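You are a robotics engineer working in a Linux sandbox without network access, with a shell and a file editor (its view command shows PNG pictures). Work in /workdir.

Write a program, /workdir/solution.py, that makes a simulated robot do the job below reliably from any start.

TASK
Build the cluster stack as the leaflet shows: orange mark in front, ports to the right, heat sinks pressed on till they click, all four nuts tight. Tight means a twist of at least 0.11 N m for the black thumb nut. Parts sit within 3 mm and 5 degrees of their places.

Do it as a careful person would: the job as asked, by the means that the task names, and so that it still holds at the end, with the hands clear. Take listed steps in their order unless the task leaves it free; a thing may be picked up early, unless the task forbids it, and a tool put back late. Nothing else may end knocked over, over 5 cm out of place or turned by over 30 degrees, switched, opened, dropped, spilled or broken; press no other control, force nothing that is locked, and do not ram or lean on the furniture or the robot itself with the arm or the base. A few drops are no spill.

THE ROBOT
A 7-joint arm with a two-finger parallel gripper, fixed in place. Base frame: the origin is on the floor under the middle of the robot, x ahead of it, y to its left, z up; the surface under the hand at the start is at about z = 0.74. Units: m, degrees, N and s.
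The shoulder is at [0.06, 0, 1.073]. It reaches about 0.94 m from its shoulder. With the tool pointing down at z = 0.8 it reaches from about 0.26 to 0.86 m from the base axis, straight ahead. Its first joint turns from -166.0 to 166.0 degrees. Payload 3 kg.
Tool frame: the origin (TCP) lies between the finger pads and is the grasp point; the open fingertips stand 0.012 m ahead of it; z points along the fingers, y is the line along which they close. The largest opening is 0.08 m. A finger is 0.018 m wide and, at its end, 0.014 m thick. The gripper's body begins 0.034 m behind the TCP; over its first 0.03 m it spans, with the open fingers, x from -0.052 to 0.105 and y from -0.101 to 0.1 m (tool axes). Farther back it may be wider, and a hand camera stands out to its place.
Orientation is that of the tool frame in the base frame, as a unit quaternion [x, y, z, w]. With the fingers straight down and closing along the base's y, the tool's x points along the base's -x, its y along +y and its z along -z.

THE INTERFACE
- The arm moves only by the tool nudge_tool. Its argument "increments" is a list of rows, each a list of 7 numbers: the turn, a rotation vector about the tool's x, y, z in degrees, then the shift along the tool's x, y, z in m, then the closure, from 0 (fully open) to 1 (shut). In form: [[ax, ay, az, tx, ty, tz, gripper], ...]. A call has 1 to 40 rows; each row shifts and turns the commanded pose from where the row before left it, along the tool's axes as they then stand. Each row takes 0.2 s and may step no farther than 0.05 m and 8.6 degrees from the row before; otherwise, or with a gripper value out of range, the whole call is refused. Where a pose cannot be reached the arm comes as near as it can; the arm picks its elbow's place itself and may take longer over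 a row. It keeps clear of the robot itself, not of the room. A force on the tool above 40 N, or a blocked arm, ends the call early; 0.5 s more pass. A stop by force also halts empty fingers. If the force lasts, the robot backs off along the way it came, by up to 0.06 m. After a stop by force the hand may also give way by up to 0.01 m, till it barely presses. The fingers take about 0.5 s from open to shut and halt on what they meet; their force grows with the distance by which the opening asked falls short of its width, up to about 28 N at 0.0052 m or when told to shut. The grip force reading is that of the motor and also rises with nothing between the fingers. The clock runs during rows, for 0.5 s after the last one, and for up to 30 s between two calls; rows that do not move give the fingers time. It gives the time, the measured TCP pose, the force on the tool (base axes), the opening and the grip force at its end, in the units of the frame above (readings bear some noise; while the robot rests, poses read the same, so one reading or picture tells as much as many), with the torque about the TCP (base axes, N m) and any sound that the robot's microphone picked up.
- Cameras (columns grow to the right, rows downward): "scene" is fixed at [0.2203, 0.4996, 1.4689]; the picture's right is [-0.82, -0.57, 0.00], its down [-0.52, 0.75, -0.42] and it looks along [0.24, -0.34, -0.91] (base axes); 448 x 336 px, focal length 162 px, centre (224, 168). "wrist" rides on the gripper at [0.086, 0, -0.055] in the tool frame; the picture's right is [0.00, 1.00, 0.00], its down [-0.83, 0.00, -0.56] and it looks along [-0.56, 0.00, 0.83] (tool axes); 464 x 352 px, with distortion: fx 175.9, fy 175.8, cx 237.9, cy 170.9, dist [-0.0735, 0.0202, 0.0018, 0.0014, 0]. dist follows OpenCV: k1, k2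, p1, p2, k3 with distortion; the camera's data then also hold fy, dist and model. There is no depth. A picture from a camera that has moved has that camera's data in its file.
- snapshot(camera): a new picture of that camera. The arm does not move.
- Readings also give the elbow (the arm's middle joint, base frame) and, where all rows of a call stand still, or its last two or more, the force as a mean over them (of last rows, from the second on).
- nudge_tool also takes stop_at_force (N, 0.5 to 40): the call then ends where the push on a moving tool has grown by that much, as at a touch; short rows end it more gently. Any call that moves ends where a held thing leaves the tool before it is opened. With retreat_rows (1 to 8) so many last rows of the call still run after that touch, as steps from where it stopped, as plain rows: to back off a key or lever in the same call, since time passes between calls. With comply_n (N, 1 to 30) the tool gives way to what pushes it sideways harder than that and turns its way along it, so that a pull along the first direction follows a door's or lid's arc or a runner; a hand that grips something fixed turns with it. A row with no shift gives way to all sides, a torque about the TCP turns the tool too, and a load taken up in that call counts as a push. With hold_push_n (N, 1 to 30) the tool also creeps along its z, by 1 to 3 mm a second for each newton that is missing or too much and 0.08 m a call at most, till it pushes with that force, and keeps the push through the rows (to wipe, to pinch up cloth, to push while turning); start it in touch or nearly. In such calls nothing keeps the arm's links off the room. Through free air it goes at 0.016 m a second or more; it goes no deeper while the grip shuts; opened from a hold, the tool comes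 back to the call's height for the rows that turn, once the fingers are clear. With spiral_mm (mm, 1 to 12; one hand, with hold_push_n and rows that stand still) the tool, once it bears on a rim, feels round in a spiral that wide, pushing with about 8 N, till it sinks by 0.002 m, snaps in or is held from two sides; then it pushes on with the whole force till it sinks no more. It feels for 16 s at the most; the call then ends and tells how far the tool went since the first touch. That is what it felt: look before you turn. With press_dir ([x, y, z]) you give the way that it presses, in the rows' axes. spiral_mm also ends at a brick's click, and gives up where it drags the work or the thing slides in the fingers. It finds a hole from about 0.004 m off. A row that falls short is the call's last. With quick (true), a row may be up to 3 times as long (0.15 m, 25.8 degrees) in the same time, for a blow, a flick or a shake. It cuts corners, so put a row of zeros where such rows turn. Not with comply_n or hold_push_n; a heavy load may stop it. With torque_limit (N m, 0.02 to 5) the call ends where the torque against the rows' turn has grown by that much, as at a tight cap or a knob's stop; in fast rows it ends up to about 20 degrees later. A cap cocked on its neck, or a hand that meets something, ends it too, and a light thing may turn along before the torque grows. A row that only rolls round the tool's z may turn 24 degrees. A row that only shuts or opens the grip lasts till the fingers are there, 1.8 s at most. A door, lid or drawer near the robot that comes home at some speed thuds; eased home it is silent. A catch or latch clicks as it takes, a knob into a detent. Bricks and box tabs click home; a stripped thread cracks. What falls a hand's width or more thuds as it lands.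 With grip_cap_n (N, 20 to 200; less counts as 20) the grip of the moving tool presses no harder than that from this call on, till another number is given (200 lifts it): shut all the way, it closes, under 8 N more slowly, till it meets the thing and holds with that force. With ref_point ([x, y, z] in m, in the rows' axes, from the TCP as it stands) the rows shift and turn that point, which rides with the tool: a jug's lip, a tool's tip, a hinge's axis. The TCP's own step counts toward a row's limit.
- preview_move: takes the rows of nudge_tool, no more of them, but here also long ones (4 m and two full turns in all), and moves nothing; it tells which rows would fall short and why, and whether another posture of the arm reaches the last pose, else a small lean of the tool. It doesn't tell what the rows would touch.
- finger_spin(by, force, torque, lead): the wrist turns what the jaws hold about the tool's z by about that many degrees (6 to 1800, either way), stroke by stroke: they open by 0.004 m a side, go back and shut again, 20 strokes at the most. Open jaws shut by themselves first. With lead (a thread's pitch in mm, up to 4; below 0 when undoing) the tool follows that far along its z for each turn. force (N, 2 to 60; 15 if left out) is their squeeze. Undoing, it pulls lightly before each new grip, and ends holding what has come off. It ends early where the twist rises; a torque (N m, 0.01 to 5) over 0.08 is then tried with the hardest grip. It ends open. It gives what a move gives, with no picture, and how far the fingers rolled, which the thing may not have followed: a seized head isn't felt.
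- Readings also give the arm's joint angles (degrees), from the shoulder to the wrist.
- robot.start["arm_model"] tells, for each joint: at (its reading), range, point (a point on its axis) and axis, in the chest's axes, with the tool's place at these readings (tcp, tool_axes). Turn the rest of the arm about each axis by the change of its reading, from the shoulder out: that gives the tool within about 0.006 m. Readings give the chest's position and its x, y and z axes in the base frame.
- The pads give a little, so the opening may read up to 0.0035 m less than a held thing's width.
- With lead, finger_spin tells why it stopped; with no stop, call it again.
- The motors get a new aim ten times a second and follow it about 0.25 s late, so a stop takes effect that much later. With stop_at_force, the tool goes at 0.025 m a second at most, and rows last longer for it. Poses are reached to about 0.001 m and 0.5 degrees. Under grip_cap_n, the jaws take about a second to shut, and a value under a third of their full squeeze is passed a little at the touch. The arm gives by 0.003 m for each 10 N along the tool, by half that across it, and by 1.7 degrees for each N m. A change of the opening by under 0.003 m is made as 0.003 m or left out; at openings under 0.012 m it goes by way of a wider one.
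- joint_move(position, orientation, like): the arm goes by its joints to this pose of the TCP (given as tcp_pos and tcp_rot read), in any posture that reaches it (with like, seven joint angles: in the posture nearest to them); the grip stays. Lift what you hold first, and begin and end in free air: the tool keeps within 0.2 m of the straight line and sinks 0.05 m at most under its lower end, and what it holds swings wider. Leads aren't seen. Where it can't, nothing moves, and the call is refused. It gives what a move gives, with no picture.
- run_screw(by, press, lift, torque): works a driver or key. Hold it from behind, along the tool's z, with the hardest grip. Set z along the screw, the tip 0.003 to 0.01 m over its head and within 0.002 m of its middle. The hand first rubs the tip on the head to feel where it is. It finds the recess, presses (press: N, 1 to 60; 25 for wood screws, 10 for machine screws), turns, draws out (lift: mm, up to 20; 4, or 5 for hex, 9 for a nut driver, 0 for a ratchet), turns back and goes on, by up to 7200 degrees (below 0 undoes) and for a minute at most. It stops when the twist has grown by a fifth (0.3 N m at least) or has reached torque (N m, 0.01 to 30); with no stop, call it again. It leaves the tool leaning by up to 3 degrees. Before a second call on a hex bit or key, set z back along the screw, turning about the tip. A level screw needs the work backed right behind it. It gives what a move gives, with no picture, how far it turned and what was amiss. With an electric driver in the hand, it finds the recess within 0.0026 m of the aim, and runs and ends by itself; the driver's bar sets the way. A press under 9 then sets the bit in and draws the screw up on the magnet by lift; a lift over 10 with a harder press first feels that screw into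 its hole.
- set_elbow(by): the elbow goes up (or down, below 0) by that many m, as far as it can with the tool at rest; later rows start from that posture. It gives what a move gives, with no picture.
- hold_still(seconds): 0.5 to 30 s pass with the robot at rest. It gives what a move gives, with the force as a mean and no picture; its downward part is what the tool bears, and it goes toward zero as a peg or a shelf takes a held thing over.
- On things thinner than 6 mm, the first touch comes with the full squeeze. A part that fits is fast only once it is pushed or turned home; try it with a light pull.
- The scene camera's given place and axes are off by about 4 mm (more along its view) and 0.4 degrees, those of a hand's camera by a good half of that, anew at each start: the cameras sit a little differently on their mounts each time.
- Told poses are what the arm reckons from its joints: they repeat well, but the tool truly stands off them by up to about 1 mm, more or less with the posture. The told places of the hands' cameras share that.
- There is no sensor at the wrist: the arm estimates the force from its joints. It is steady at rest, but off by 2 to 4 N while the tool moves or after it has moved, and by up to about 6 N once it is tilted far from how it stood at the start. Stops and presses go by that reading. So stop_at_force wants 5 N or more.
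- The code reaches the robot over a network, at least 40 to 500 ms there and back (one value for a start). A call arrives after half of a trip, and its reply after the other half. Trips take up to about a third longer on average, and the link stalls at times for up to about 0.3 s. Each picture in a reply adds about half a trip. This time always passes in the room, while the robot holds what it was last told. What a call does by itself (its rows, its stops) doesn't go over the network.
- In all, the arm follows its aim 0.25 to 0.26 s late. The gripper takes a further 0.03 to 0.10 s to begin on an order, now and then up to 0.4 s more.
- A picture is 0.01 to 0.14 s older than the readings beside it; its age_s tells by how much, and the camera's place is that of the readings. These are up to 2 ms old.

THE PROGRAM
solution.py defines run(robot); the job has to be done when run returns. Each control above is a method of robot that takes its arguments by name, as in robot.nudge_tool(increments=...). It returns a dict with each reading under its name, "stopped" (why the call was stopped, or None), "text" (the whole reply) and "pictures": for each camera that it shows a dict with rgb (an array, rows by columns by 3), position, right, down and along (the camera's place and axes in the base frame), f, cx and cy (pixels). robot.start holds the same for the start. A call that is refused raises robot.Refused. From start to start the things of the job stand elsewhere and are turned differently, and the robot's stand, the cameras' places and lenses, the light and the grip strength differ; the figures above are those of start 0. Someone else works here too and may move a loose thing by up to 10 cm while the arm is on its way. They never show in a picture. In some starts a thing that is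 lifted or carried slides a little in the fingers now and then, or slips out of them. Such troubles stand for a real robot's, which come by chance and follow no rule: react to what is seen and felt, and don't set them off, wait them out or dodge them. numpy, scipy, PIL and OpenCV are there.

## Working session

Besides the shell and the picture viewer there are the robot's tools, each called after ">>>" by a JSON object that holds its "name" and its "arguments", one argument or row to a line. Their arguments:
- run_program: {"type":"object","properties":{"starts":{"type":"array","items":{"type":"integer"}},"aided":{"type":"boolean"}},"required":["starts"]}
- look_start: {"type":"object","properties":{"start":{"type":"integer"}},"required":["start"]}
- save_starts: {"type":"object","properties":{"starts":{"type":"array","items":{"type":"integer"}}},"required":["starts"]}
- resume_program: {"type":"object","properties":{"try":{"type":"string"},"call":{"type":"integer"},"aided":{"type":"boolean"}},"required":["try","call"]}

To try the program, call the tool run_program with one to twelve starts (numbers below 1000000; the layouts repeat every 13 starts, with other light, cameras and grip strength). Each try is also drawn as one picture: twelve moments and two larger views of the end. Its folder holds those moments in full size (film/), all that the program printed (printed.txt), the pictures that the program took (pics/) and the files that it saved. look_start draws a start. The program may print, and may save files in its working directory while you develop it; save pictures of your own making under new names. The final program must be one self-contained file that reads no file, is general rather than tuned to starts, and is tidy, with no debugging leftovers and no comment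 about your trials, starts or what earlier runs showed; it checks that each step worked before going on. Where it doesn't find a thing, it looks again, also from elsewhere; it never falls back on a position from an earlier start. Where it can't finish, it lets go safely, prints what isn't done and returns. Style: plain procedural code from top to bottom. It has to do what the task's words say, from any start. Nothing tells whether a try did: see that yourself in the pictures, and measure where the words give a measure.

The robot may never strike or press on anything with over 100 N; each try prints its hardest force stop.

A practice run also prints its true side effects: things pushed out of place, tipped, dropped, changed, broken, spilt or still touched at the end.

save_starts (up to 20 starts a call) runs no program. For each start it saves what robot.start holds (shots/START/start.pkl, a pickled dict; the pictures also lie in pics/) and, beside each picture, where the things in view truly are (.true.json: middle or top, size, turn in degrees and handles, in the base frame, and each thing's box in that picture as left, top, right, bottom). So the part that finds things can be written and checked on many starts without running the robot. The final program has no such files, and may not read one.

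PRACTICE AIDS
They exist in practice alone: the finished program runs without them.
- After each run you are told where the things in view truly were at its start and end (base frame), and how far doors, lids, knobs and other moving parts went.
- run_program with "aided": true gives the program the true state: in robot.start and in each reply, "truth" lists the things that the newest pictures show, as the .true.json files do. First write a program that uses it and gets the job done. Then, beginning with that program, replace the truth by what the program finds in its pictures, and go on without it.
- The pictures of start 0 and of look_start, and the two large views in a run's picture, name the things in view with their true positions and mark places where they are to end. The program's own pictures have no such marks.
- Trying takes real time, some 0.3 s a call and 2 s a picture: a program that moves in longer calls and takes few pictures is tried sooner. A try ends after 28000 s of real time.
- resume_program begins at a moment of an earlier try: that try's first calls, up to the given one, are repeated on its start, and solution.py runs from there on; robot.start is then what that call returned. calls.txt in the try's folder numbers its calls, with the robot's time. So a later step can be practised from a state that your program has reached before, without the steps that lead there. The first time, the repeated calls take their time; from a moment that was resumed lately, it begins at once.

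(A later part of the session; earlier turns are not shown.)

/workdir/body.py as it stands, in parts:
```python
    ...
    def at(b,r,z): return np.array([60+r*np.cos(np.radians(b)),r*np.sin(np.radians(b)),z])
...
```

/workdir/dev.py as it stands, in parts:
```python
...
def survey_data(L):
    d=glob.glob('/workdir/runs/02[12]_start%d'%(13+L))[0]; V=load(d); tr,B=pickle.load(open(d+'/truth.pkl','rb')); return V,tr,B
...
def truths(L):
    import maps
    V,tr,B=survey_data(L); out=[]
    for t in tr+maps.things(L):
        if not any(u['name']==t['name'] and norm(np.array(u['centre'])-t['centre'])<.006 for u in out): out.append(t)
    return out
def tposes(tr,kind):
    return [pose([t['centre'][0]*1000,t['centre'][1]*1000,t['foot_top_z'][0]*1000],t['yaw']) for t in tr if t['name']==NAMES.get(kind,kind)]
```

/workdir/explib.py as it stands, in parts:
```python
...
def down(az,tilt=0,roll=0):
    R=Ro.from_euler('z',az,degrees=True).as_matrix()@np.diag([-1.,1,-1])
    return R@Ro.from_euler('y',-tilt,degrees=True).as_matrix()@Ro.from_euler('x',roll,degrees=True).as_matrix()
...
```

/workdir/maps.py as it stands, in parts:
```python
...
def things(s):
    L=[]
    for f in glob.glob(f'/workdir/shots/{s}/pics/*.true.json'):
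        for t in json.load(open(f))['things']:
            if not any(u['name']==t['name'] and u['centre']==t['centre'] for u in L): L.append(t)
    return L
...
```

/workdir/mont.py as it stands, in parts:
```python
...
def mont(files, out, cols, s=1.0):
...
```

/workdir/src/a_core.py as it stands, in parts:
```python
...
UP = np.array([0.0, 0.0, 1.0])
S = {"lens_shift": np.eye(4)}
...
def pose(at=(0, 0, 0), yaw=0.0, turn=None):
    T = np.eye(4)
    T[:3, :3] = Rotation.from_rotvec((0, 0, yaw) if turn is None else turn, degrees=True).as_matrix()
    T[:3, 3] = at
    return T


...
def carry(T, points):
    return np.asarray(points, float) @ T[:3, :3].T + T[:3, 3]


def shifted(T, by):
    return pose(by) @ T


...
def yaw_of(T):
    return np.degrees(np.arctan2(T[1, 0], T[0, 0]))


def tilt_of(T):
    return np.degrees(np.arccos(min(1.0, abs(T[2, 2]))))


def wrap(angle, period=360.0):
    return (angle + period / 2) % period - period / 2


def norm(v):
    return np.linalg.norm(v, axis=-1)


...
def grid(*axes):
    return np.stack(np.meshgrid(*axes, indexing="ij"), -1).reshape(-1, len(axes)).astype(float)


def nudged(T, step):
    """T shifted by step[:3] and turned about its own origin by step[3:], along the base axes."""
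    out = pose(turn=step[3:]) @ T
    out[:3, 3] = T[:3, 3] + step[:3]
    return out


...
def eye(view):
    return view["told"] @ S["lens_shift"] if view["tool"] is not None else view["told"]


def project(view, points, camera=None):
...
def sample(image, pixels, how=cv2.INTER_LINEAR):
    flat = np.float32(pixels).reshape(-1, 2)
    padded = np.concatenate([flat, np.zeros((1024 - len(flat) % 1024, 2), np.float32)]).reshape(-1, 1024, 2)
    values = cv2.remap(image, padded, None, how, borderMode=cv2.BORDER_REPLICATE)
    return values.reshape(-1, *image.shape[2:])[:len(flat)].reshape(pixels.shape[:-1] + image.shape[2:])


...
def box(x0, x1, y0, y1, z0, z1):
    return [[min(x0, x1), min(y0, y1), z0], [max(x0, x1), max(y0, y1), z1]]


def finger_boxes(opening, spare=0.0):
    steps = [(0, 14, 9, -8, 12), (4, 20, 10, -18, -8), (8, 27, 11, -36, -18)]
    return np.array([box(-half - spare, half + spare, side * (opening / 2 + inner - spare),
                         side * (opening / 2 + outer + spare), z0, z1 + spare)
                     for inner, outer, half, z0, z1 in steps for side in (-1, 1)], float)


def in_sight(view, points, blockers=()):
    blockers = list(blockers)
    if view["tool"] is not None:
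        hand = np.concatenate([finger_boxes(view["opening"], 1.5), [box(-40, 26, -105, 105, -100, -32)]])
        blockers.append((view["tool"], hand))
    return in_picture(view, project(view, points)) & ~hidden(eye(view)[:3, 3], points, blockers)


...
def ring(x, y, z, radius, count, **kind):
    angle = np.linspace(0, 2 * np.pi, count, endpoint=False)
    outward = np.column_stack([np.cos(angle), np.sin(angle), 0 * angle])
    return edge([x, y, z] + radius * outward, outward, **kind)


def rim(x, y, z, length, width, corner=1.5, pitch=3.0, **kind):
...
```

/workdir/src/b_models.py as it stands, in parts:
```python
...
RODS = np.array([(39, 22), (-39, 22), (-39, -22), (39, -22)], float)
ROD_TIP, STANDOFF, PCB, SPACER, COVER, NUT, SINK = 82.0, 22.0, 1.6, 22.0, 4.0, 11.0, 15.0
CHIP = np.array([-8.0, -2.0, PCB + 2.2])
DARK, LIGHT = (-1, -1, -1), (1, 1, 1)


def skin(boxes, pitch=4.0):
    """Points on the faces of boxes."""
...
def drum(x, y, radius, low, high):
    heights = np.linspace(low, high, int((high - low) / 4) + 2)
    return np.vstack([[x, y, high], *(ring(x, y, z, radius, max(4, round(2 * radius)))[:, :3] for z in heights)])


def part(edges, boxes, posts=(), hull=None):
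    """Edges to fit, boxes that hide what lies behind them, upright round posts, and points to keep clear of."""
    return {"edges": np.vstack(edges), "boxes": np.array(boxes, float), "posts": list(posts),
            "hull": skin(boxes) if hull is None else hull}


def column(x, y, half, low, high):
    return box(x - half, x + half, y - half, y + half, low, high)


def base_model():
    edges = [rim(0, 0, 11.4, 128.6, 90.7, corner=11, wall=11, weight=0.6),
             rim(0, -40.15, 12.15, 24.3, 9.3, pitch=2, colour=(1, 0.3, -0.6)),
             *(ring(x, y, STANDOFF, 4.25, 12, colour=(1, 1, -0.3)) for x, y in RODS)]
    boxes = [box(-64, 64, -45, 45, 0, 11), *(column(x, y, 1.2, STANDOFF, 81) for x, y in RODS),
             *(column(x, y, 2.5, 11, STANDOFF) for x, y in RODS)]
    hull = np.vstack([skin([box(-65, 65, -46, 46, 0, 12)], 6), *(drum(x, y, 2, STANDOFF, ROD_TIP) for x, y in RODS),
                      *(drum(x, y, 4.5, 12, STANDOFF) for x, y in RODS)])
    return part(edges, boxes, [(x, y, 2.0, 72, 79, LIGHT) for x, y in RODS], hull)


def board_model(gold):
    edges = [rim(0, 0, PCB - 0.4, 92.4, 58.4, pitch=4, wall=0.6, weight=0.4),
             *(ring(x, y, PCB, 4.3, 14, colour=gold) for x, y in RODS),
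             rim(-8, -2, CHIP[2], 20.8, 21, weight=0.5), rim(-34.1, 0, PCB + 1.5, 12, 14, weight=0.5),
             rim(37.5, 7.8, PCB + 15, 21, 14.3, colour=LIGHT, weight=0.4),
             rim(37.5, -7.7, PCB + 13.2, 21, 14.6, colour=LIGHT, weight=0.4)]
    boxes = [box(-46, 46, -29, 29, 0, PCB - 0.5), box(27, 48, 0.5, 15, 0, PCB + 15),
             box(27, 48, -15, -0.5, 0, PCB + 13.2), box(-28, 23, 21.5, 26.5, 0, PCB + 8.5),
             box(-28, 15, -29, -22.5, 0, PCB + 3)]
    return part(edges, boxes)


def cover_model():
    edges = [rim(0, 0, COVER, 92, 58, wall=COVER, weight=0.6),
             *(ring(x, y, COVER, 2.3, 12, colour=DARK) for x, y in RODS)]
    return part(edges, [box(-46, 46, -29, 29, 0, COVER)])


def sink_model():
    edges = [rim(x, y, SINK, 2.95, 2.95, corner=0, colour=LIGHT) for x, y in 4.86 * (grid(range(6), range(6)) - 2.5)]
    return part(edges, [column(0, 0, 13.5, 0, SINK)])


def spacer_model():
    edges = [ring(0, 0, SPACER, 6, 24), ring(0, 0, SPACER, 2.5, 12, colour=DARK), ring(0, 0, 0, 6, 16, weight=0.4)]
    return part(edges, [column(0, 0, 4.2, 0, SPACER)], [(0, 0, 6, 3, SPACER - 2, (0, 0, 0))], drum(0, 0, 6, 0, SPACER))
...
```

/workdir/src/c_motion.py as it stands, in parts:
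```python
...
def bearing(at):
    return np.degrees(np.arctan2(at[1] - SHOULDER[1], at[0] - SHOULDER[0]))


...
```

```bash
cd /workdir; python3 - <<'E'
import re
s=open('src/b_models.py').read()
s=s.replace('''DARK, LIGHT = (-1, -1, -1), (1, 1, 1)
''','''DARK, LIGHT = (-1, -1, -1), (1, 1, 1)
GREY, BLACK, WHITE, ORANGE, GREEN, BLUE, PALE, PLAIN = range(8)
''')
i=s.index('def part(')
s=s[:i]+'''def column(x, y, half, low, high):
    return box(x - half, x + half, y - half, y + half, low, high)


def paint(points, colour, weight):
    """Rows of: point, colour, weight. With a weight below 0 the points must not have that colour."""
    return np.column_stack([points[:, :3], np.tile([colour, weight / len(points)], (len(points), 1))])


def patch(x0, x1, y0, y1, z, colour, weight, pitch=6.0):
    xs, ys = (np.linspace(a, b, round((b - a) / pitch) + 1) for a, b in ((x0, x1), (y0, y1)))
    return paint(grid(xs, ys, [z]), colour, weight)


def part(stencil, boxes, edges=(), posts=(), hull=None):
    """Colours to look for, boxes that hide what lies behind, edges and round posts to fit, points to keep off."""
    return {"stencil": np.vstack(stencil), "boxes": np.array(boxes, float), "posts": list(posts),
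            "edges": np.vstack([np.zeros((0, 14)), *edges]), "hull": skin(boxes) if hull is None else hull}


def base_model():
    stencil = [paint(rim(0, 0, 12, 122, 84, corner=14, pitch=7), GREY, 0.4),
               patch(51, 56, -30, 30, 12, GREY, 0.1), patch(-56, -51, -30, 30, 12, GREY, 0.1),
               patch(-9, 9, -42, -38, 12, ORANGE, 0.4, 4),
               paint(rim(0, 0, 8, 144, 106, pitch=8), GREY, -0.7), paint(rim(0, -43, 12, 36, 18), ORANGE, -0.3)]
    edges = [rim(0, 0, 11.4, 128.6, 90.7, corner=11, wall=11, weight=0.6),
             rim(0, -40.15, 12.15, 24.3, 9.3, pitch=2, colour=(1, 0.3, -0.6)),
             *(ring(x, y, STANDOFF, 4.25, 12, colour=(1, 1, -0.3)) for x, y in RODS)]
    boxes = [box(-64, 64, -45, 45, 0, 11), *(column(x, y, 1.2, STANDOFF, 81) for x, y in RODS),
             *(column(x, y, 2.5, 11, STANDOFF) for x, y in RODS)]
    hull = np.vstack([skin([box(-65, 65, -46, 46, 0, 12)], 6), *(drum(x, y, 2, STANDOFF, ROD_TIP) for x, y in RODS),
                      *(drum(x, y, 4.5, 12, STANDOFF) for x, y in RODS)])
    return part(stencil, boxes, edges, [(x, y, 2.0, 72, 79, LIGHT) for x, y in RODS], hull)


def board_model(colour, gold):
    stencil = [patch(6, 21, -18, 17, PCB, colour, 0.3), patch(-30, 4, 12, 17, PCB, colour, 0.15),
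               patch(-30, 4, -20, -16, PCB, colour, 0.15), patch(-44, -32, 10, 15, PCB, colour, 0.1),
               patch(-44, -32, -15, -10, PCB, colour, 0.1), patch(26, 32, 19, 27, PCB, colour, 0.1, 4),
               patch(19, 32, -27, -19, PCB, colour, 0.1, 4),
               paint(rim(0, 0, 0, 99, 65, pitch=6), colour, -0.45), patch(30, 45, -12, 12, PCB + 15, colour, -0.25),
               patch(-15, -1, -9, 5, CHIP[2], colour, -0.2), patch(-25, 20, 24, 24, PCB + 8.5, colour, -0.1)]
    edges = [rim(0, 0, PCB - 0.4, 92.4, 58.4, pitch=4, wall=0.6, weight=0.4),
             *(ring(x, y, PCB, 4.3, 14, colour=gold) for x, y in RODS),
             rim(-8, -2, CHIP[2], 20.8, 21, weight=0.5), rim(-34.1, 0, PCB + 1.5, 12, 14, weight=0.5),
             rim(37.5, 7.8, PCB + 15, 21, 14.3, colour=LIGHT, weight=0.4),
             rim(37.5, -7.7, PCB + 13.2, 21, 14.6, colour=LIGHT, weight=0.4)]
    boxes = [box(-46, 46, -29, 29, 0, PCB - 0.5), box(27, 48, 0.5, 15, 0, PCB + 15),
             box(27, 48, -15, -0.5, 0, PCB + 13.2), box(-28, 23, 21.5, 26.5, 0, PCB + 8.5),
             box(-28, 15, -29, -22.5, 0, PCB + 3)]
    return part(stencil, boxes, edges)


def cover_model():
    stencil = [paint(rim(0, 0, COVER, 86, 52, pitch=6), ORANGE, 1), paint(rim(0, 0, 2, 101, 67, pitch=6), ORANGE, -1)]
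    edges = [rim(0, 0, COVER, 92, 58, wall=COVER, weight=0.6),
             *(ring(x, y, COVER, 2.3, 12, colour=DARK) for x, y in RODS)]
    return part(stencil, [box(-46, 46, -29, 29, 0, COVER)], edges)


def sink_model():
    stencil = [patch(-11, 11, -11, 11, SINK, PLAIN, 1, 3.7), paint(rim(0, 0, 11, 36, 36), PLAIN, -1)]
    edges = [rim(x, y, SINK, 2.95, 2.95, corner=0, colour=LIGHT) for x, y in 4.86 * (grid(range(6), range(6)) - 2.5)]
    return part(stencil, [column(0, 0, 13.5, 0, SINK)], edges)


def spacer_model():
    stencil = [paint(ring(0, 0, SPACER, 4.2, 12), WHITE, 1), paint(ring(0, 0, SPACER, 10, 16), WHITE, -1)]
    edges = [ring(0, 0, SPACER, 6, 24), ring(0, 0, SPACER, 2.5, 12, colour=DARK), ring(0, 0, 0, 6, 16, weight=0.4)]
    return part(stencil, [column(0, 0, 4.2, 0, SPACER)], edges, [(0, 0, 6, 3, SPACER - 2, (0, 0, 0))],
                drum(0, 0, 6, 0, SPACER))


def nut_model():
    stencil = [paint(ring(0, 0, NUT, 6, 12), BLACK, 1), paint(ring(0, 0, NUT, 13.5, 16), BLACK, -1)]
    edges = [ring(0, 0, NUT, 9, 32, wall=NUT), ring(0, 0, NUT, 2, 10, colour=DARK)]
    return part(stencil, [column(0, 0, 5.8, 0, NUT)], edges, [(0, 0, 9, 2, NUT - 2, DARK)], drum(0, 0, 9, 0, NUT))


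def rest_model():
    stencil = [paint(rim(0, 0, 5, 350, 26, pitch=10), PALE, 1), paint(rim(0, 0, 3, 374, 50, pitch=10), PALE, -1)]
    posts = [box(x - 4, x + 4, -18, 18, 0, 16) for x in (-155, -105, -25, 25, 105, 155)]
    return part(stencil, [box(-180, 180, -18, 18, 0, 5), *posts])


def tray_model():
    stencil = [paint(rim(0, 0, 15, 190, 190, pitch=14), PLAIN, 1), paint(rim(0, 0, 15, 240, 240, pitch=14), PLAIN, -1)]
    return part(stencil, [column(0, 0, 108, 0, 8)], hull=skin([column(0, 0, 108, 0, 24)], 8))


def leaflet_model():
    """It stands on its x axis and leans back toward its y."""
    lean = pose(turn=(55, 0, 0))
    stencil = [paint(carry(lean, grid(np.linspace(-200, 200, 41), [8, 24], [0])), WHITE, 1),
               paint(grid(np.linspace(-200, 200, 41), [-10], [0]), WHITE, -0.7),
               paint(carry(lean, grid([-224, 224], [0, 12, 24], [0])), WHITE, -0.3)]
    face = carry(lean, grid(np.arange(-215, 216, 10), np.arange(0, 330, 10), [4]))
    return part(stencil, [box(-210, 210, 40, 190, 0, 50), box(-210, 210, 100, 190, 0, 130)], hull=face)


MODELS = {"base": base_model(), "green": board_model(GREEN, (1, 0, -0.4)), "blue": board_model(BLUE, (1, 0.5, -1)),
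          "cover": cover_model(), "sink": sink_model(), "spacer": spacer_model(), "nut": nut_model(),
          "rest": rest_model(), "tray": tray_model(), "leaflet": leaflet_model()}
'''
open('src/b_models.py','w').write(s)
E
cat > src/e_find.py <<'E'


# ---------------------------------------------------------------- finding things by their colours

def ramp(value, low, high):
    return np.clip((value - low) / (high - low), 0, 1)


def colours(view):
    """For each pixel, how well it goes with each of the named colours; last, whether the hand leaves it free."""
    if "colours" not in view:
        r, g, b = np.moveaxis(view["rgb"] * S["gain"], -1, 0)
        light = (r + g + b) / 3
        warm, leafy = (r - b) / (3 * light + 30), (g - (r + b) / 2) / (3 * light + 30)
        green, blue = ramp(leafy, 0.04, 0.11) * ramp(g - r, 0, 15), ramp(-warm, 0.08, 0.15) * ramp(b - g, 10, 25)
        plain = ramp(warm, 0.09, 0.04) * (1 - green) * (1 - blue)
        white, black = plain * ramp(light, 115, 165), ramp(light, 60, 38) * ramp(r - b, 24, 12)
        orange = ramp(warm, 0.19, 0.27) * ramp(r, 140, 190)
        pale = ramp(warm, 0.06, 0.11) * ramp(warm, 0.33, 0.27) * ramp(light, 100, 125)
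        free = np.ones(light.shape, np.float32)
        if view["tool"] is not None:
            for low, high in [*finger_boxes(view["opening"], 1.5), np.array(box(-40, 26, -105, 105, -45, -32))]:
                points = carry(view["tool"], skin([[low, high]], 15))
                cv2.fillConvexPoly(free, cv2.convexHull(np.int32(project(view, points))), 0)
        free[[0, -1]] = free[:, [0, -1]] = 0
        view["colours"] = np.float32(np.dstack([plain * (1 - white), black, white, orange, green, blue, pale,
                                                plain, np.ones(light.shape)]) * free[..., None])
    return view["colours"]


def worth(view, points):
    """A view counts for more where it is near and looks steeply down."""
    way = eye(view)[:3, 3] - points
    return (100 * np.maximum(way[..., 2], 0) / np.sum(way * way, -1)) ** 2


def plan_view(views, middle, half, height, cell):
    """The colours on a level square as all views show them together, and the places of its cells."""
    steps = np.arange(-half, half + cell, cell)
    points = grid(middle[0] + steps, middle[1] + steps, [S["table"] + height])
    total = 0
    for view in views:
        ahead = (points - eye(view)[:3, 3]) @ eye(view)[:3, 2] > 20
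        total = total + sample(colours(view), project(view, points)) * (worth(view, points) * ahead)[:, None]
    total = total.reshape(len(steps), len(steps), -1)
    return np.float32(total[..., :-1] / (total[..., -1:] + 1e-3)), points.reshape(len(steps), len(steps), 3)


def scan(views, kind, middle, half, height, cell, yaws, count):
    """The level poses at which the stencil of a kind of thing matches the plan view best."""
    stencil = MODELS[kind]["stencil"]
    size = int(norm(stencil[:, :2]).max() / cell) + 1
    plan, points = plan_view(views, middle, half + size * cell, height, cell)
    scores = np.zeros((len(yaws), *plan.shape[:2]), np.float32)
    for k, yaw in enumerate(yaws):
        cells = np.rint(carry(pose(yaw=yaw), stencil[:, :3])[:, :2] / cell).astype(int) + size
        for colour in np.unique(stencil[:, 3]):
            kernel = np.zeros((2 * size + 1, 2 * size + 1), np.float32)
            np.add.at(kernel, tuple(cells[stencil[:, 3] == colour].T), stencil[stencil[:, 3] == colour, 4])
            scores[k] += cv2.filter2D(plan[..., int(colour)], -1, kernel)
    scores, points = scores[:, size:-size, size:-size], points[size:-size, size:-size]
    best, found = scores.max(0), []
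    while len(found) < count and best.max() > 0.15:
        i, j = np.unravel_index(best.argmax(), best.shape)
        found.append(pose([*points[i, j, :2], S["table"]], yaws[scores[:, i, j].argmax()]))
        best[norm(points - points[i, j]) < 0.8 * size * cell] = 0
    return found


def fit_colours(views, kind, T, free, blockers=(), rounds=8, tries=120):
    """Searches round T for the pose that shows the stencil best. Returns it and a score of up to 1."""
    stencil, free = MODELS[kind]["stencil"], np.array(free, float)
    points, colour, weight = stencil[:, :3], stencil[:, 3].astype(int), stencil[:, 4]
    seen = [worth(view, carry(T, points)) * in_sight(view, carry(T, points), blockers) for view in views]
    chosen = np.argsort([-share @ np.abs(weight) for share in seen])[:5]
    total = sum(seen[k] for k in chosen)
    if np.sum((total > 0) * np.maximum(weight, 0)) < 0.3:
        return T, 0.0
    weight = weight * (total > 0)
    weight /= np.where(weight > 0, weight[weight > 0].sum(), max(0.3, -weight[weight < 0].sum()))
    dice, mean, spread = np.random.default_rng(0), np.zeros(6), free
    for _ in range(rounds):
        steps = np.vstack([mean, mean + spread * dice.standard_normal((tries, 6))])
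        turns = Rotation.from_rotvec(steps[:, 3:], degrees=True).as_matrix() @ T[:3, :3]
        moved = points @ turns.transpose(0, 2, 1) + (T[:3, 3] + steps[:, :3])[:, None]
        scores = sum(sample(colours(views[k]), project(views[k], moved))[:, np.arange(len(points)), colour]
                     @ (weight * seen[k] / (total + 1e-9)) for k in chosen)
        elite = steps[np.argsort(-scores)[:tries // 8]]
        mean, spread = elite.mean(0), 0.7 * elite.std(0) + 0.3 * spread
    return nudged(T, mean), float(scores.max())
E
cat > q.py <<'E'
from dev import *
import sys
S['table']=740
ims=[]
for L in range(13):
    V,tr,B=survey_data(L); tr=truths(L); lens=S['lens_shift']; S['gain']=np.ones(3,np.float32); t0=time.time()
    far=[v for v in V if v['tag'] in('far','start')]; S['lens_shift']=np.eye(4)
    c=scan(far,'base',[400,150],600,12,3,np.arange(0,360,10),4)
    r=[fit_colours(far,'base',T,[4,4,0,0,0,6]) for T in c]
    print(L,'base',['%.2f(%.0f,%.0f)'%(s,norm(T[:2,3]-B[:2,3]),wrap(yaw_of(T)-yaw_of(B))) for T,s in r],'%.1fs'%(time.time()-t0))
E
python3 q.py
```

```text
0 base ['0.76(2,0)', '0.28(268,28)', '0.26(824,-75)', '0.36(304,-85)'] 0.9s
1 base ['0.73(2,-0)', '0.30(139,-92)', '0.27(261,-109)', '0.25(94,-80)'] 0.9s
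2 base ['0.72(2,1)', '0.39(338,174)', '0.27(228,134)', '0.32(292,94)'] 0.9s
3 base ['0.73(4,0)', '0.28(194,99)', '0.22(193,-85)', '0.23(263,162)'] 0.9s
4 base ['0.67(5,-0)', '0.28(273,-81)', '0.26(264,-117)', '0.26(333,-48)'] 0.9s
5 base ['0.71(1,-1)', '0.25(186,-78)', '0.23(572,53)', '0.15(608,57)'] 0.9s
6 base ['0.77(1,-1)', '0.27(236,-165)', '0.24(649,-108)', '0.26(163,-1)'] 0.8s
7 base ['0.77(2,1)', '0.26(302,-168)', '0.25(272,10)', '0.26(473,-98)'] 0.9s
8 base ['0.83(1,-0)', '0.25(428,122)', '0.24(166,174)', '0.12(446,114)'] 0.9s
9 base ['0.81(3,1)', '0.31(147,-106)', '0.26(141,-112)', '0.24(220,76)'] 0.9s
10 base ['0.70(1,-1)', '0.27(264,-86)', '0.16(397,-8)', '0.20(170,67)'] 0.8s
11 base ['0.71(1,0)', '0.32(153,113)', '0.27(508,136)', '0.25(402,130)'] 0.9s
12 base ['0.58(2,0)', '0.49(268,-73)', '0.34(276,105)', '0.33(173,15)'] 0.9s
```

```bash
cd /workdir; cat > q.py <<'E'
from dev import *
S['table']=740
for L in range(13):
    V,tr,B=survey_data(L); S['gain']=np.ones(3,np.float32)
    far=[v for v in V if v['tag'] in('far','start')]
    px=np.vstack([v['rgb'][::3,::3].reshape(-1,3) for v in far])
    hand=np.vstack([v['rgb'][315:345,20:-20].reshape(-1,3) for v in far])
    w=(px[:,0]-px[:,2])/(px.sum(1)+30); lf=(px[:,1]-(px[:,0]+px[:,2])/2)/(px.sum(1)+30)
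    C=[];W=[]
    for v in V:
        if v['tag'] not in('mid','cal'): continue
        P=carry(B,[(0,0,12),(20,10,12),(-20,-10,12),(55,0,12)]); C+=list(sample(v['rgb'],project(v,P))[in_sight(v,P)])
        P=carry(B,rim(0,0,0,220,180,pitch=20)[:,:3]); W+=list(sample(v['rgb'],project(v,P))[in_sight(v,P)])
    n=lambda c:'%4.0f %.3f %.3f'%(np.mean(c),c[0]/c[1],c[2]/c[1])
    print(L,'base',n(np.median(C,0)),'| wood',n(np.median(W,0)),'| hand',n(np.median(hand,0)),'| warm px',n(np.median(px[(w>0.06)&(w<.25)&(abs(lf)<.03)],0)),'| all',n(px.mean(0)))
E
python3 q.py
```

```text
0 base   93 0.984 1.051 | wood   95 1.307 0.751 | hand  140 1.079 0.950 | warm px  122 1.240 0.793 | all  125 1.158 0.861
1 base   78 0.884 1.064 | wood   99 1.248 0.720 | hand  169 0.971 0.988 | warm px  124 1.150 0.772 | all  128 1.064 0.861
2 base   94 0.959 1.057 | wood   98 1.285 0.768 | hand  179 1.034 0.978 | warm px  140 1.182 0.762 | all  134 1.138 0.855
3 base   78 0.956 1.100 | wood   84 1.262 0.793 | hand  113 1.027 0.991 | warm px   99 1.258 0.814 | all   98 1.153 0.899
4 base   85 0.893 1.112 | wood  103 1.233 0.800 | hand  134 1.000 0.993 | warm px  109 1.234 0.813 | all  112 1.128 0.900
5 base   60 0.897 1.138 | wood   70 1.290 0.792 | hand  117 1.009 1.026 | warm px  108 1.245 0.821 | all  109 1.118 0.923
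6 base   93 0.909 1.126 | wood  108 1.214 0.823 | hand  178 0.983 1.034 | warm px  120 1.202 0.832 | all  130 1.109 0.925
7 base  100 0.937 1.042 | wood   82 1.384 0.781 | hand  136 1.044 0.949 | warm px  119 1.246 0.780 | all  126 1.137 0.845
8 base   70 0.923 1.034 | wood   89 1.236 0.743 | hand  140 0.993 0.965 | warm px  111 1.216 0.775 | all  124 1.081 0.878
9 base   90 0.919 1.025 | wood   92 1.286 0.719 | hand  154 1.045 0.923 | warm px  126 1.195 0.750 | all  130 1.120 0.823
10 base  104 0.903 1.104 | wood  117 1.242 0.770 | hand  184 0.989 1.016 | warm px  128 1.244 0.787 | all  142 1.117 0.895
11 base   81 0.920 1.040 | wood   97 1.179 0.782 | hand  172 1.000 0.988 | warm px  124 1.192 0.784 | all  127 1.113 0.856
12 base   80 0.831 1.152 | wood   90 1.201 0.804 | hand  178 0.944 1.039 | warm px  128 1.115 0.846 | all  140 1.035 0.924
```

```bash
cd /workdir; python3 - <<'E'
s=open('src/e_find.py').read()
s=s.replace('''def colours(view):''','''def white_balance(views):
    """The white body of the hand fills the foot of each picture."""
    white = np.median(np.vstack([view["rgb"][-35:-5].reshape(-1, 3) for view in views]), 0)
    S["gain"] = np.float32(np.clip(white.mean() / white, 0.85, 1.18))


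def colours(view):''')
s=s.replace('''        r, g, b = np.moveaxis(view["rgb"] * S["gain"], -1, 0)
        light = (r + g + b) / 3
''','''        rgb = view["rgb"] * S["gain"]
        light = rgb.mean(-1)
        wood = light[np.abs((rgb[..., 0] - rgb[..., 2]) / (3 * light + 30) - 0.145) < 0.05]
        rgb *= np.clip(88 / np.percentile(np.append(wood, np.full(2000, 88)), 35), 0.7, 1.4)
        (r, g, b), light = np.moveaxis(rgb, -1, 0), rgb.mean(-1)
''')
s=s.replace('ramp(-warm, 0.08, 0.15) * ramp(b - g, 10, 25)','ramp(-warm, 0.07, 0.13) * ramp(b - g, 10, 25)').replace('orange = ramp(warm, 0.19, 0.27)','orange = ramp(warm, 0.18, 0.25)')
open('src/e_find.py','w').write(s)
E
cat > q.py <<'E'
from dev import *
S['table']=740
PAL=np.array([(120,120,120),(255,0,255),(255,255,255),(0,140,255),(0,200,0),(255,80,0),(0,220,220)],float)
ims=[]
for L in (0,2,5,7,10,12):
    V,tr,B=survey_data(L); white_balance(V[:5]); b=bearing(B[:3,3])
    P,_=plan_view([v for v in V if v['tag']=='mid'],[60+660*np.cos(np.radians(b)),660*np.sin(np.radians(b))],420,14,1.5)
    ims.append(np.uint8(np.clip(P[::-1,::-1,:7]@PAL,0,255)))
mont.mont(ims,'v/a.png',3,1)
E
python3 q.py
```

```text
(no output)
```

View /workdir/v/a.png

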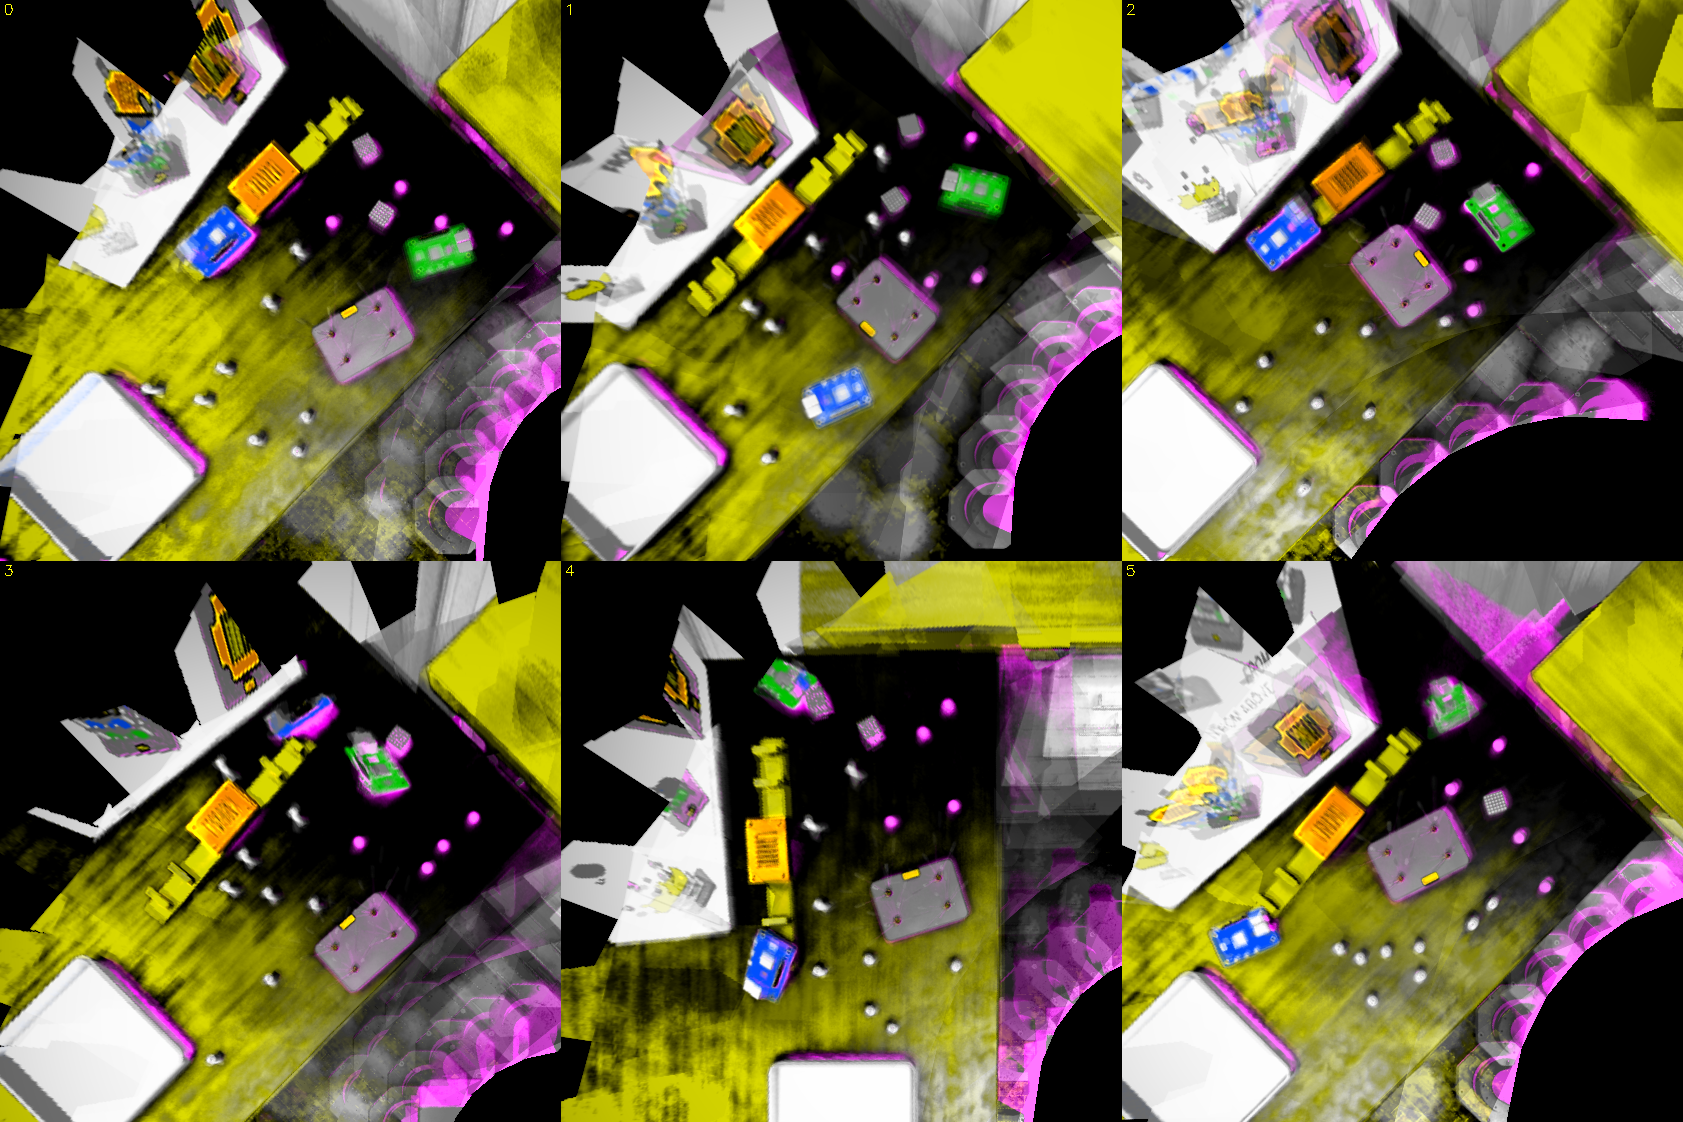

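```bash
cd /workdir; python3 - <<'E'
s=open('src/e_find.py').read()
s=s.replace('''        pale = ramp(warm, 0.06, 0.11) * ramp(warm, 0.33, 0.27) * ramp(light, 100, 125)
''','''        round_about = cv2.medianBlur(np.uint8(np.clip(light, 1, 255)), 101)
        pale = ramp(warm, 0.06, 0.11) * ramp(warm, 0.33, 0.27) * ramp(light / round_about, 1.1, 1.35)
''')
s+='''

# kind: how many, height and cell of its plan view, its turns to try, the least colour score
SOUGHT = {"leaflet": (1, 10, 5, range(0, 360, 4), 0.4), "tray": (1, 15, 5, range(0, 90, 5), 0.4),
          "base": (1, 12, 3, range(0, 360, 10), 0.45), "cover": (1, 16, 3, range(0, 180, 10), 0.5),
          "green": (1, 14, 3, range(0, 360, 20), 0.3), "blue": (1, 14, 3, range(0, 360, 20), 0.3),
          "rest": (1, 6, 3, range(0, 180, 3), 0.3), "sink": (2, SINK, 2, range(0, 90, 15), 0.4),
          "nut": (4, NUT, 2, [0], 0.4), "spacer": (8, SPACER, 2, [0], 0.4)}


def blockers_of(things):
    return [(thing["pose"], MODELS[thing["kind"]]["boxes"]) for thing in things]


def fit_flat_part(views, kind, T, blockers):
    """Boards and the cover may lie aslant on other things."""
    starts = [T @ pose((0, 0, 12), yaw) for yaw in range(0, 180 if kind == "cover" else 360, 45)]
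    fits = sorted((fit_colours(views, kind, start, [8, 8, 8, 14, 14, 16], blockers, 6) for start in starts),
                  key=lambda fit: -fit[1])
    return max((fit_colours(views, kind, T, [3, 3, 4, 7, 7, 5], blockers, 10) for T, _ in fits[:3]),
               key=lambda fit: fit[1])


def detect(views, kind, middle, half, others):
    """The things of a kind that the views show within a square, the clearest first."""
    count, height, cell, yaws, least = SOUGHT[kind]
    blockers, found = blockers_of(others), []
    for T in scan(views, kind, middle, half, height, cell, yaws, 2 * count + 2):
        near = [blocker for blocker in blockers if norm(blocker[0][:2, 3] - T[:2, 3]) < 260]
        if kind in ("green", "blue", "cover"):
            T, score = fit_colours(views, kind, shifted(T, 12 * UP), [8, 8, 8, 14, 14, 16], near, 5)
            if score > 0.6 * least:
                T, score = fit_flat_part(views, kind, pose([*T[:2, 3], S["table"]], yaw_of(T)), near)
        else:
            T, score = fit_colours(views, kind, T, [cell, cell, 0, 0, 0, yaws[1] if yaws[-1] else 0], near)
        if score > least:
            found.append({"kind": kind, "pose": T, "score": score})
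    return sorted(found, key=lambda thing: -thing["score"])
'''
open('src/e_find.py','w').write(s)
E
cat > q.py <<'E'
from dev import *
import sys
S['table']=740
TN={'leaflet':'cluster leaflet','tray':'grey tray','rest':'board rest'}
for L in map(int,sys.argv[1:]):
    V,tr,B=survey_data(L); tr=truths(L); white_balance(V[:5]); b=bearing(B[:3,3]); t0=time.time()
    mid=[v for v in V if v['tag'] in('mid','over')]; things=[]; out='L%d'%L
    for k in SOUGHT:
        F=detect(mid,k,[60+660*np.cos(np.radians(b)),660*np.sin(np.radians(b))],450,things); TT=tposes(tr,TN.get(k,k)); out+=' |'+k
        for f in F:
            T=f['pose']; d=[norm(T[:2,3]-X[:2,3]) for X in TT]
            if k=='leaflet': d=[norm((T@pose([0,96,0]))[:2,3]-X[:2,3]) for X in TT]
            out+=' %.2f'%f['score']
            if d:
                X=TT[np.argmin(d)]; out+='(%.0f'%min(d)
                if k in('green','blue','cover','rest','leaflet','sink') and min(d)<30: out+=',%.0f'%wrap(yaw_of(T)-yaw_of(X),{'sink':90,'cover':180,'rest':180}.get(k,360))
                if k in('green','blue','cover') and min(d)<30: out+=',t%.0f'%tilt_of(T)
                out+=')'
        things+=F[:SOUGHT[k][0]]
    print(out,'%.0fs'%(time.time()-t0),flush=True)
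E
(python3 q.py 0 1 2 3 4 5 6 > o1.txt &  python3 q.py 7 8 9 10 11 12 > o2.txt; wait); cat o1.txt o2.txt
```

```text
L0 |leaflet 0.84 0.70 0.52 |tray 0.85(417) 0.77(6) 0.53(861) 0.45(735) |base 0.62(2) |cover 0.92(1,-1,t2) 0.81(8,5,t6) |green 0.96(1,1,t1) 0.79(16,172,t31) 0.44(19,93,t37) 0.33(37) |blue 0.79(2,-1,t3) 0.60(17,8,t23) 0.52(34) 0.51(48) |rest 0.72(1,0) 0.37(157) |sink 0.91(1,-0) 0.85(130) 0.73(2,0) 0.61(782) 0.50(293) |nut 0.96(2) 0.94(2) 0.94(3) 0.93(2) 0.67(719) 0.62(504) 0.56(492) 0.46(280) |spacer 0.91(0) 0.91(1) 0.90(0) 0.90(0) 0.89(0) 0.83(1) 0.76(0) 0.73(1) 0.58(100) 0.50(115) 0.48(261) 0.41(80) 12s
L1 |leaflet 0.75(8,1) 0.60(158) 0.51(567) |tray 0.88(593) 0.80(7) 0.76(488) |base 0.84(1) |cover 0.87(1,-1,t1) 0.57(10,-15,t27) |green 0.94(2,-1,t5) 0.85(2,-2,t4) 0.73(18,-175,t22) 0.54(18,-120,t36) |blue 0.96(3,-1,t3) 0.96(2,0,t1) 0.69(17,-179,t23) 0.51(26,-138,t60) |rest 0.78(4,0) 0.40(159) 0.37(148) |sink 0.87(2,8) 0.83(4,-4) 0.55(318) |nut 0.77(99) 0.65(2) 0.64(112) 0.62(3) 0.61(121) 0.59(1) 0.59(262) 0.56(2) 0.56(85) |spacer 0.96(1) 0.96(1) 0.93(1) 0.91(1) 0.90(1) 0.89(0) 0.88(1) 0.80(1) 0.51(108) 0.49(272) 0.48(101) 0.46(271) 0.43(95) 0.42(86) 0.40(275) 12s
L2 |leaflet 0.81 0.67 0.59 |tray 0.86(415) 0.72(10) |base 0.60(3) |cover 0.95(3,-1,t1) 0.62(16,-88,t16) 0.59(27,-87,t8) |green 0.95(2,-0,t5) 0.95(2,-1,t5) 0.44(27,88,t72) 0.43(37) |blue 0.78(2,-1,t3) 0.49(524) 0.36(29,-124,t47) 0.31(35) |rest 0.71(4,0) 0.30(175) |sink 0.90(2,1) 0.83(90) 0.79(2,-0) 0.61(335) 0.57(537) 0.52(63) |nut 0.91(4) 0.85(5) 0.59(2) 0.55(370) 0.53(245) 0.52(377) 0.51(332) |spacer 0.95(2) 0.94(3) 0.92(3) 0.91(3) 0.91(2) 0.90(3) 0.88(4) 0.87(3) 0.44(109) 12s
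L3 |leaflet 0.83(6,1) 0.55(475) 0.47(170) 0.46(485) |tray 0.90(538) 0.81(5) 0.79(444) 0.40(861) |base 0.77(2) |cover 0.95(1,-1,t2) 0.93(2,-0,t1) 0.66(142) 0.50(24,14,t18) |green 0.93(3,-1,t18) 0.92(3,-2,t19) 0.75(8,-10,t24) 0.67(22,177,t39) |blue 0.97(0,1,t2) 0.80(16,173,t31) 0.74(16,-179,t22) 0.47(32) |rest 0.75(4,-0) 0.34(184) |sink 0.85(0,-0) 0.75(111) 0.66(63) 0.64(1,8) 0.63(507) 0.59(548) |nut 0.85(1) 0.73(2) 0.71(1) 0.52(134) 0.52(141) 0.49(1) 0.42(103) |spacer 0.92(0) 0.91(0) 0.86(0) 0.83(2) 0.82(0) 0.76(0) 0.74(0) 0.73(1) 0.62(478) 0.55(325) 0.55(354) 0.52(334) 0.49(231) 0.43(78) 13s
L4 |leaflet 0.68 0.52 0.51 |tray 0.91(8) 0.80(591) 0.56(735) |base 0.49(2) |cover 0.95(3,-2,t2) 0.90(5,-0,t3) 0.52(25,-28,t22) |green 0.91(2,1,t1) 0.55(42) 0.47(27,5,t77) 0.47(31) |blue 0.83(2,-1,t18) 0.74(6,-7,t22) 0.71(15,-5,t21) 0.65(19,-168,t4) |rest 0.63 0.36 |sink 0.71(9,-1) 0.68(1,1) 0.67(124) 0.54(606) |nut 0.97(138) 0.68(3) 0.67(359) 0.64(217) 0.63(283) 0.62(1) 0.60(227) 0.53(252) 0.50(233) |spacer 0.93(0) 0.91(1) 0.91(1) 0.91(2) 0.90(0) 0.88(2) 0.85(2) 0.84(1) 0.64(304) 0.62(321) 0.53(289) 0.48(487) 0.44(502) 0.43(314) 0.42(312) 15s
L5 |leaflet 0.75(4,1) 0.57(593) 0.42(492) 0.40(572) |tray 0.87(462) 0.85(2) 0.81(658) 0.56(859) |base 0.84(2) |cover 0.89(1,-1,t1) 0.73(11,1,t4) |green 0.92(1,0,t9) 0.74(5,1,t8) 0.70(18,178,t14) 0.46(36) |blue 0.92(1,0,t2) 0.90(3,-1,t4) 0.86(4,5,t6) 0.70(15,169,t37) |rest 0.64(6,2) 0.33(359) 0.32(230) |sink 0.90(1,-1) 0.74(2,1) 0.60(424) 0.56(504) |nut 0.98(354) 0.89(0) 0.74(4) 0.63(5) 0.50(268) 0.50(192) 0.42(186) |spacer 0.93(1) 0.93(2) 0.93(1) 0.90(1) 0.89(1) 0.89(1) 0.80(142) 0.76(1) 0.62(2) 0.56(494) 0.49(516) 0.44(147) 13s
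L6 |leaflet 0.74 0.63 0.60 |tray 0.92(461) 0.77(2) |base 0.72(1) |cover 0.90(2,1,t2) 0.89(2,0,t3) 0.72(1,-11,t11) |green 0.85(4,1,t10) 0.72(7,3,t8) 0.63(21,-173,t2) 0.57(26,124,t58) |blue 0.81(1,1,t3) 0.71(19,-167,t18) 0.48(23,-115,t14) 0.41(35) |rest 0.68(2,1) 0.40(159) |sink 0.70(146) 0.66(3,-3) 0.64(7,17) |nut 0.85(6) 0.83(3) 0.81(3) 0.62(434) 0.50(553) 0.47(475) 0.45(491) 0.44(426) |spacer 0.90(2) 0.88(2) 0.88(2) 0.88(0) 0.87(111) 0.87(2) 0.87(1) 0.87(2) 0.86(2) 0.53(233) 0.51(104) 8s
L7 |leaflet 0.55 0.46 |tray 0.97(10) 0.72(536) 0.65(849) |base 0.75(1) |cover 0.92(2,-2,t3) 0.82(259) 0.68(10,-18,t13) |green 0.79(4,1,t15) 0.71(7,0,t13) 0.53(9,14,t3) 0.45(39) |blue 0.70(17,-104,t34) 0.68(20,149,t31) 0.67(23,-100,t37) |rest 0.81(6,0) 0.48(224) 0.36(157) 0.31(456) |sink 0.64(1,7) 0.60(167) |nut 0.98(3) 0.96(2) 0.94(2) 0.94(3) 0.53(190) 0.50(336) 0.46(203) |spacer 0.93(3) 0.92(2) 0.92(2) 0.91(2) 0.89(2) 0.89(2) 0.88(1) 0.80(3) 0.68(273) 0.56(229) 0.51(262) 0.48(223) 0.48(256) 0.46(174) 0.46(243) 12s
L8 |leaflet 0.83(6,0) 0.73(608) 0.55(556) 0.47(156) |tray 0.87(589) 0.85(3) 0.54(857) 0.48(1000) |base 0.72(0) |cover 0.93(1,1,t2) 0.76(7,-7,t11) |green 0.76(3,-0,t2) 0.74(19,166,t20) 0.66(13,169,t15) 0.41(39) |blue 0.84(1,2,t1) 0.62(45) 0.50(32) 0.43(27,128,t44) |rest 0.79(4,0) 0.36(174) 0.35(229) |sink 0.90(0,-0) 0.79(1,4) 0.54(385) 0.54(195) |nut 0.97(1) 0.94(3) 0.94(2) 0.77(2) 0.60(425) 0.46(270) 0.42(300) |spacer 0.94(1) 0.93(2) 0.92(2) 0.90(2) 0.90(1) 0.87(1) 0.86(1) 0.86(3) 0.55(6) 0.53(268) 0.51(95) 0.43(96) 0.41(75) 12s
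L9 |leaflet 0.81(3,-1) 0.53(597) 0.41(172) |tray 0.85(667) 0.80(7) 0.80(469) |base 0.55(1) |cover 0.95(1,0,t2) 0.80(5,-6,t9) 0.51(28,-82,t20) |green 0.95(3,-0,t8) 0.87(1,-1,t11) 0.76(18,-176,t18) 0.41(31) |blue 0.86(2,1,t3) 0.86(2,3,t3) 0.84(1,1,t2) 0.68(21,167,t21) |rest 0.55(58) 0.34(235) |sink 0.88(1,0) 0.86(0,-1) 0.65(104) 0.51(489) |nut 0.73(259) 0.68(1) 0.67(346) 0.65(191) 0.61(146) 0.60(5) 0.56(1) 0.44(170) |spacer 0.94(1) 0.93(1) 0.90(0) 0.87(0) 0.87(1) 0.87(1) 0.81(2) 0.79(1) 0.61(88) 0.53(247) 0.49(76) 0.46(40) 12s
L10 |leaflet 0.68 0.58 0.43 0.42 |tray 0.90(485) 0.88(4) |base 0.72(1) 0.47(505) |cover 0.87(1,-0,t1) 0.83(2,0,t2) 0.66(5,8,t8) |green 0.54(13,1,t7) 0.53(19,-13,t31) 0.40(47) 0.36(44) |blue 0.81(3,6,t13) 0.63(19,-171,t15) 0.61(29,106,t60) 0.61(19,-162,t12) |rest 0.65(4,2) 0.42(172) |sink 0.91(378) 0.73(10,2) 0.71(17,16) 0.51(48) |nut 0.98(3) 0.92(4) 0.86(6) 0.69(6) 0.60(497) 0.54(354) |spacer 0.93(2) 0.92(2) 0.89(1) 0.88(4) 0.88(2) 0.88(2) 0.81(3) 0.80(70) 0.70(3) 0.64(211) 0.61(75) 0.60(90) 0.57(98) 0.54(223) 0.54(231) 14s
L11 |leaflet 0.77 0.51 |tray 0.88(544) 0.82(10) 0.80(435) |base 0.62(1) |cover 0.93(3,-1,t1) 0.61(14,-18,t21) |green 0.89(6,0,t15) 0.77(21,176,t12) 0.45(29,-126,t48) 0.36(39) |blue 0.74(1,1,t2) 0.70(535) 0.32(23,-127,t38) 0.31(36) |rest 0.74(5,2) 0.33(176) 0.33(175) |sink 0.91(2,-0) 0.84(31) 0.72(5,-24) 0.69(353) 0.53(512) |nut 0.96(3) 0.95(97) 0.84(236) 0.81(1) 0.73(1) 0.71(326) 0.68(185) 0.66(161) 0.56(167) 0.52(3) |spacer 0.96(2) 0.93(2) 0.93(2) 0.92(1) 0.92(2) 0.91(2) 0.91(2) 0.90(2) 0.47(301) 14s
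L12 |leaflet 0.82(6,1) 0.57(505) 0.51(412) |tray 0.87(379) 0.87(542) 0.71(5) |base 0.70(2) |cover 0.94(1,-1,t3) 0.72(10,-13,t18) |green 0.83(3,-1,t25) 0.71(4,-2,t22) 0.51(9,-75,t18) |blue 0.82(3,0,t4) 0.50(39) 0.43(30) 0.40(34) |rest 0.78(8,0) 0.42(168) 0.36(151) |sink 0.81(1,2) 0.64(301) 0.55(466) 0.50(434) |nut 0.90(2) 0.83(2) 0.68(306) 0.60(5) 0.56(286) 0.52(5) 0.44(145) 0.44(142) |spacer 0.93(1) 0.88(1) 0.82(1) 0.82(2) 0.80(1) 0.77(1) 0.76(2) 0.72(1) 0.67(566) 0.65(392) 0.59(111) 0.57(394) 0.57(404) 0.56(523) 0.55(168) 0.51(131) 0.48(280) 12s
```

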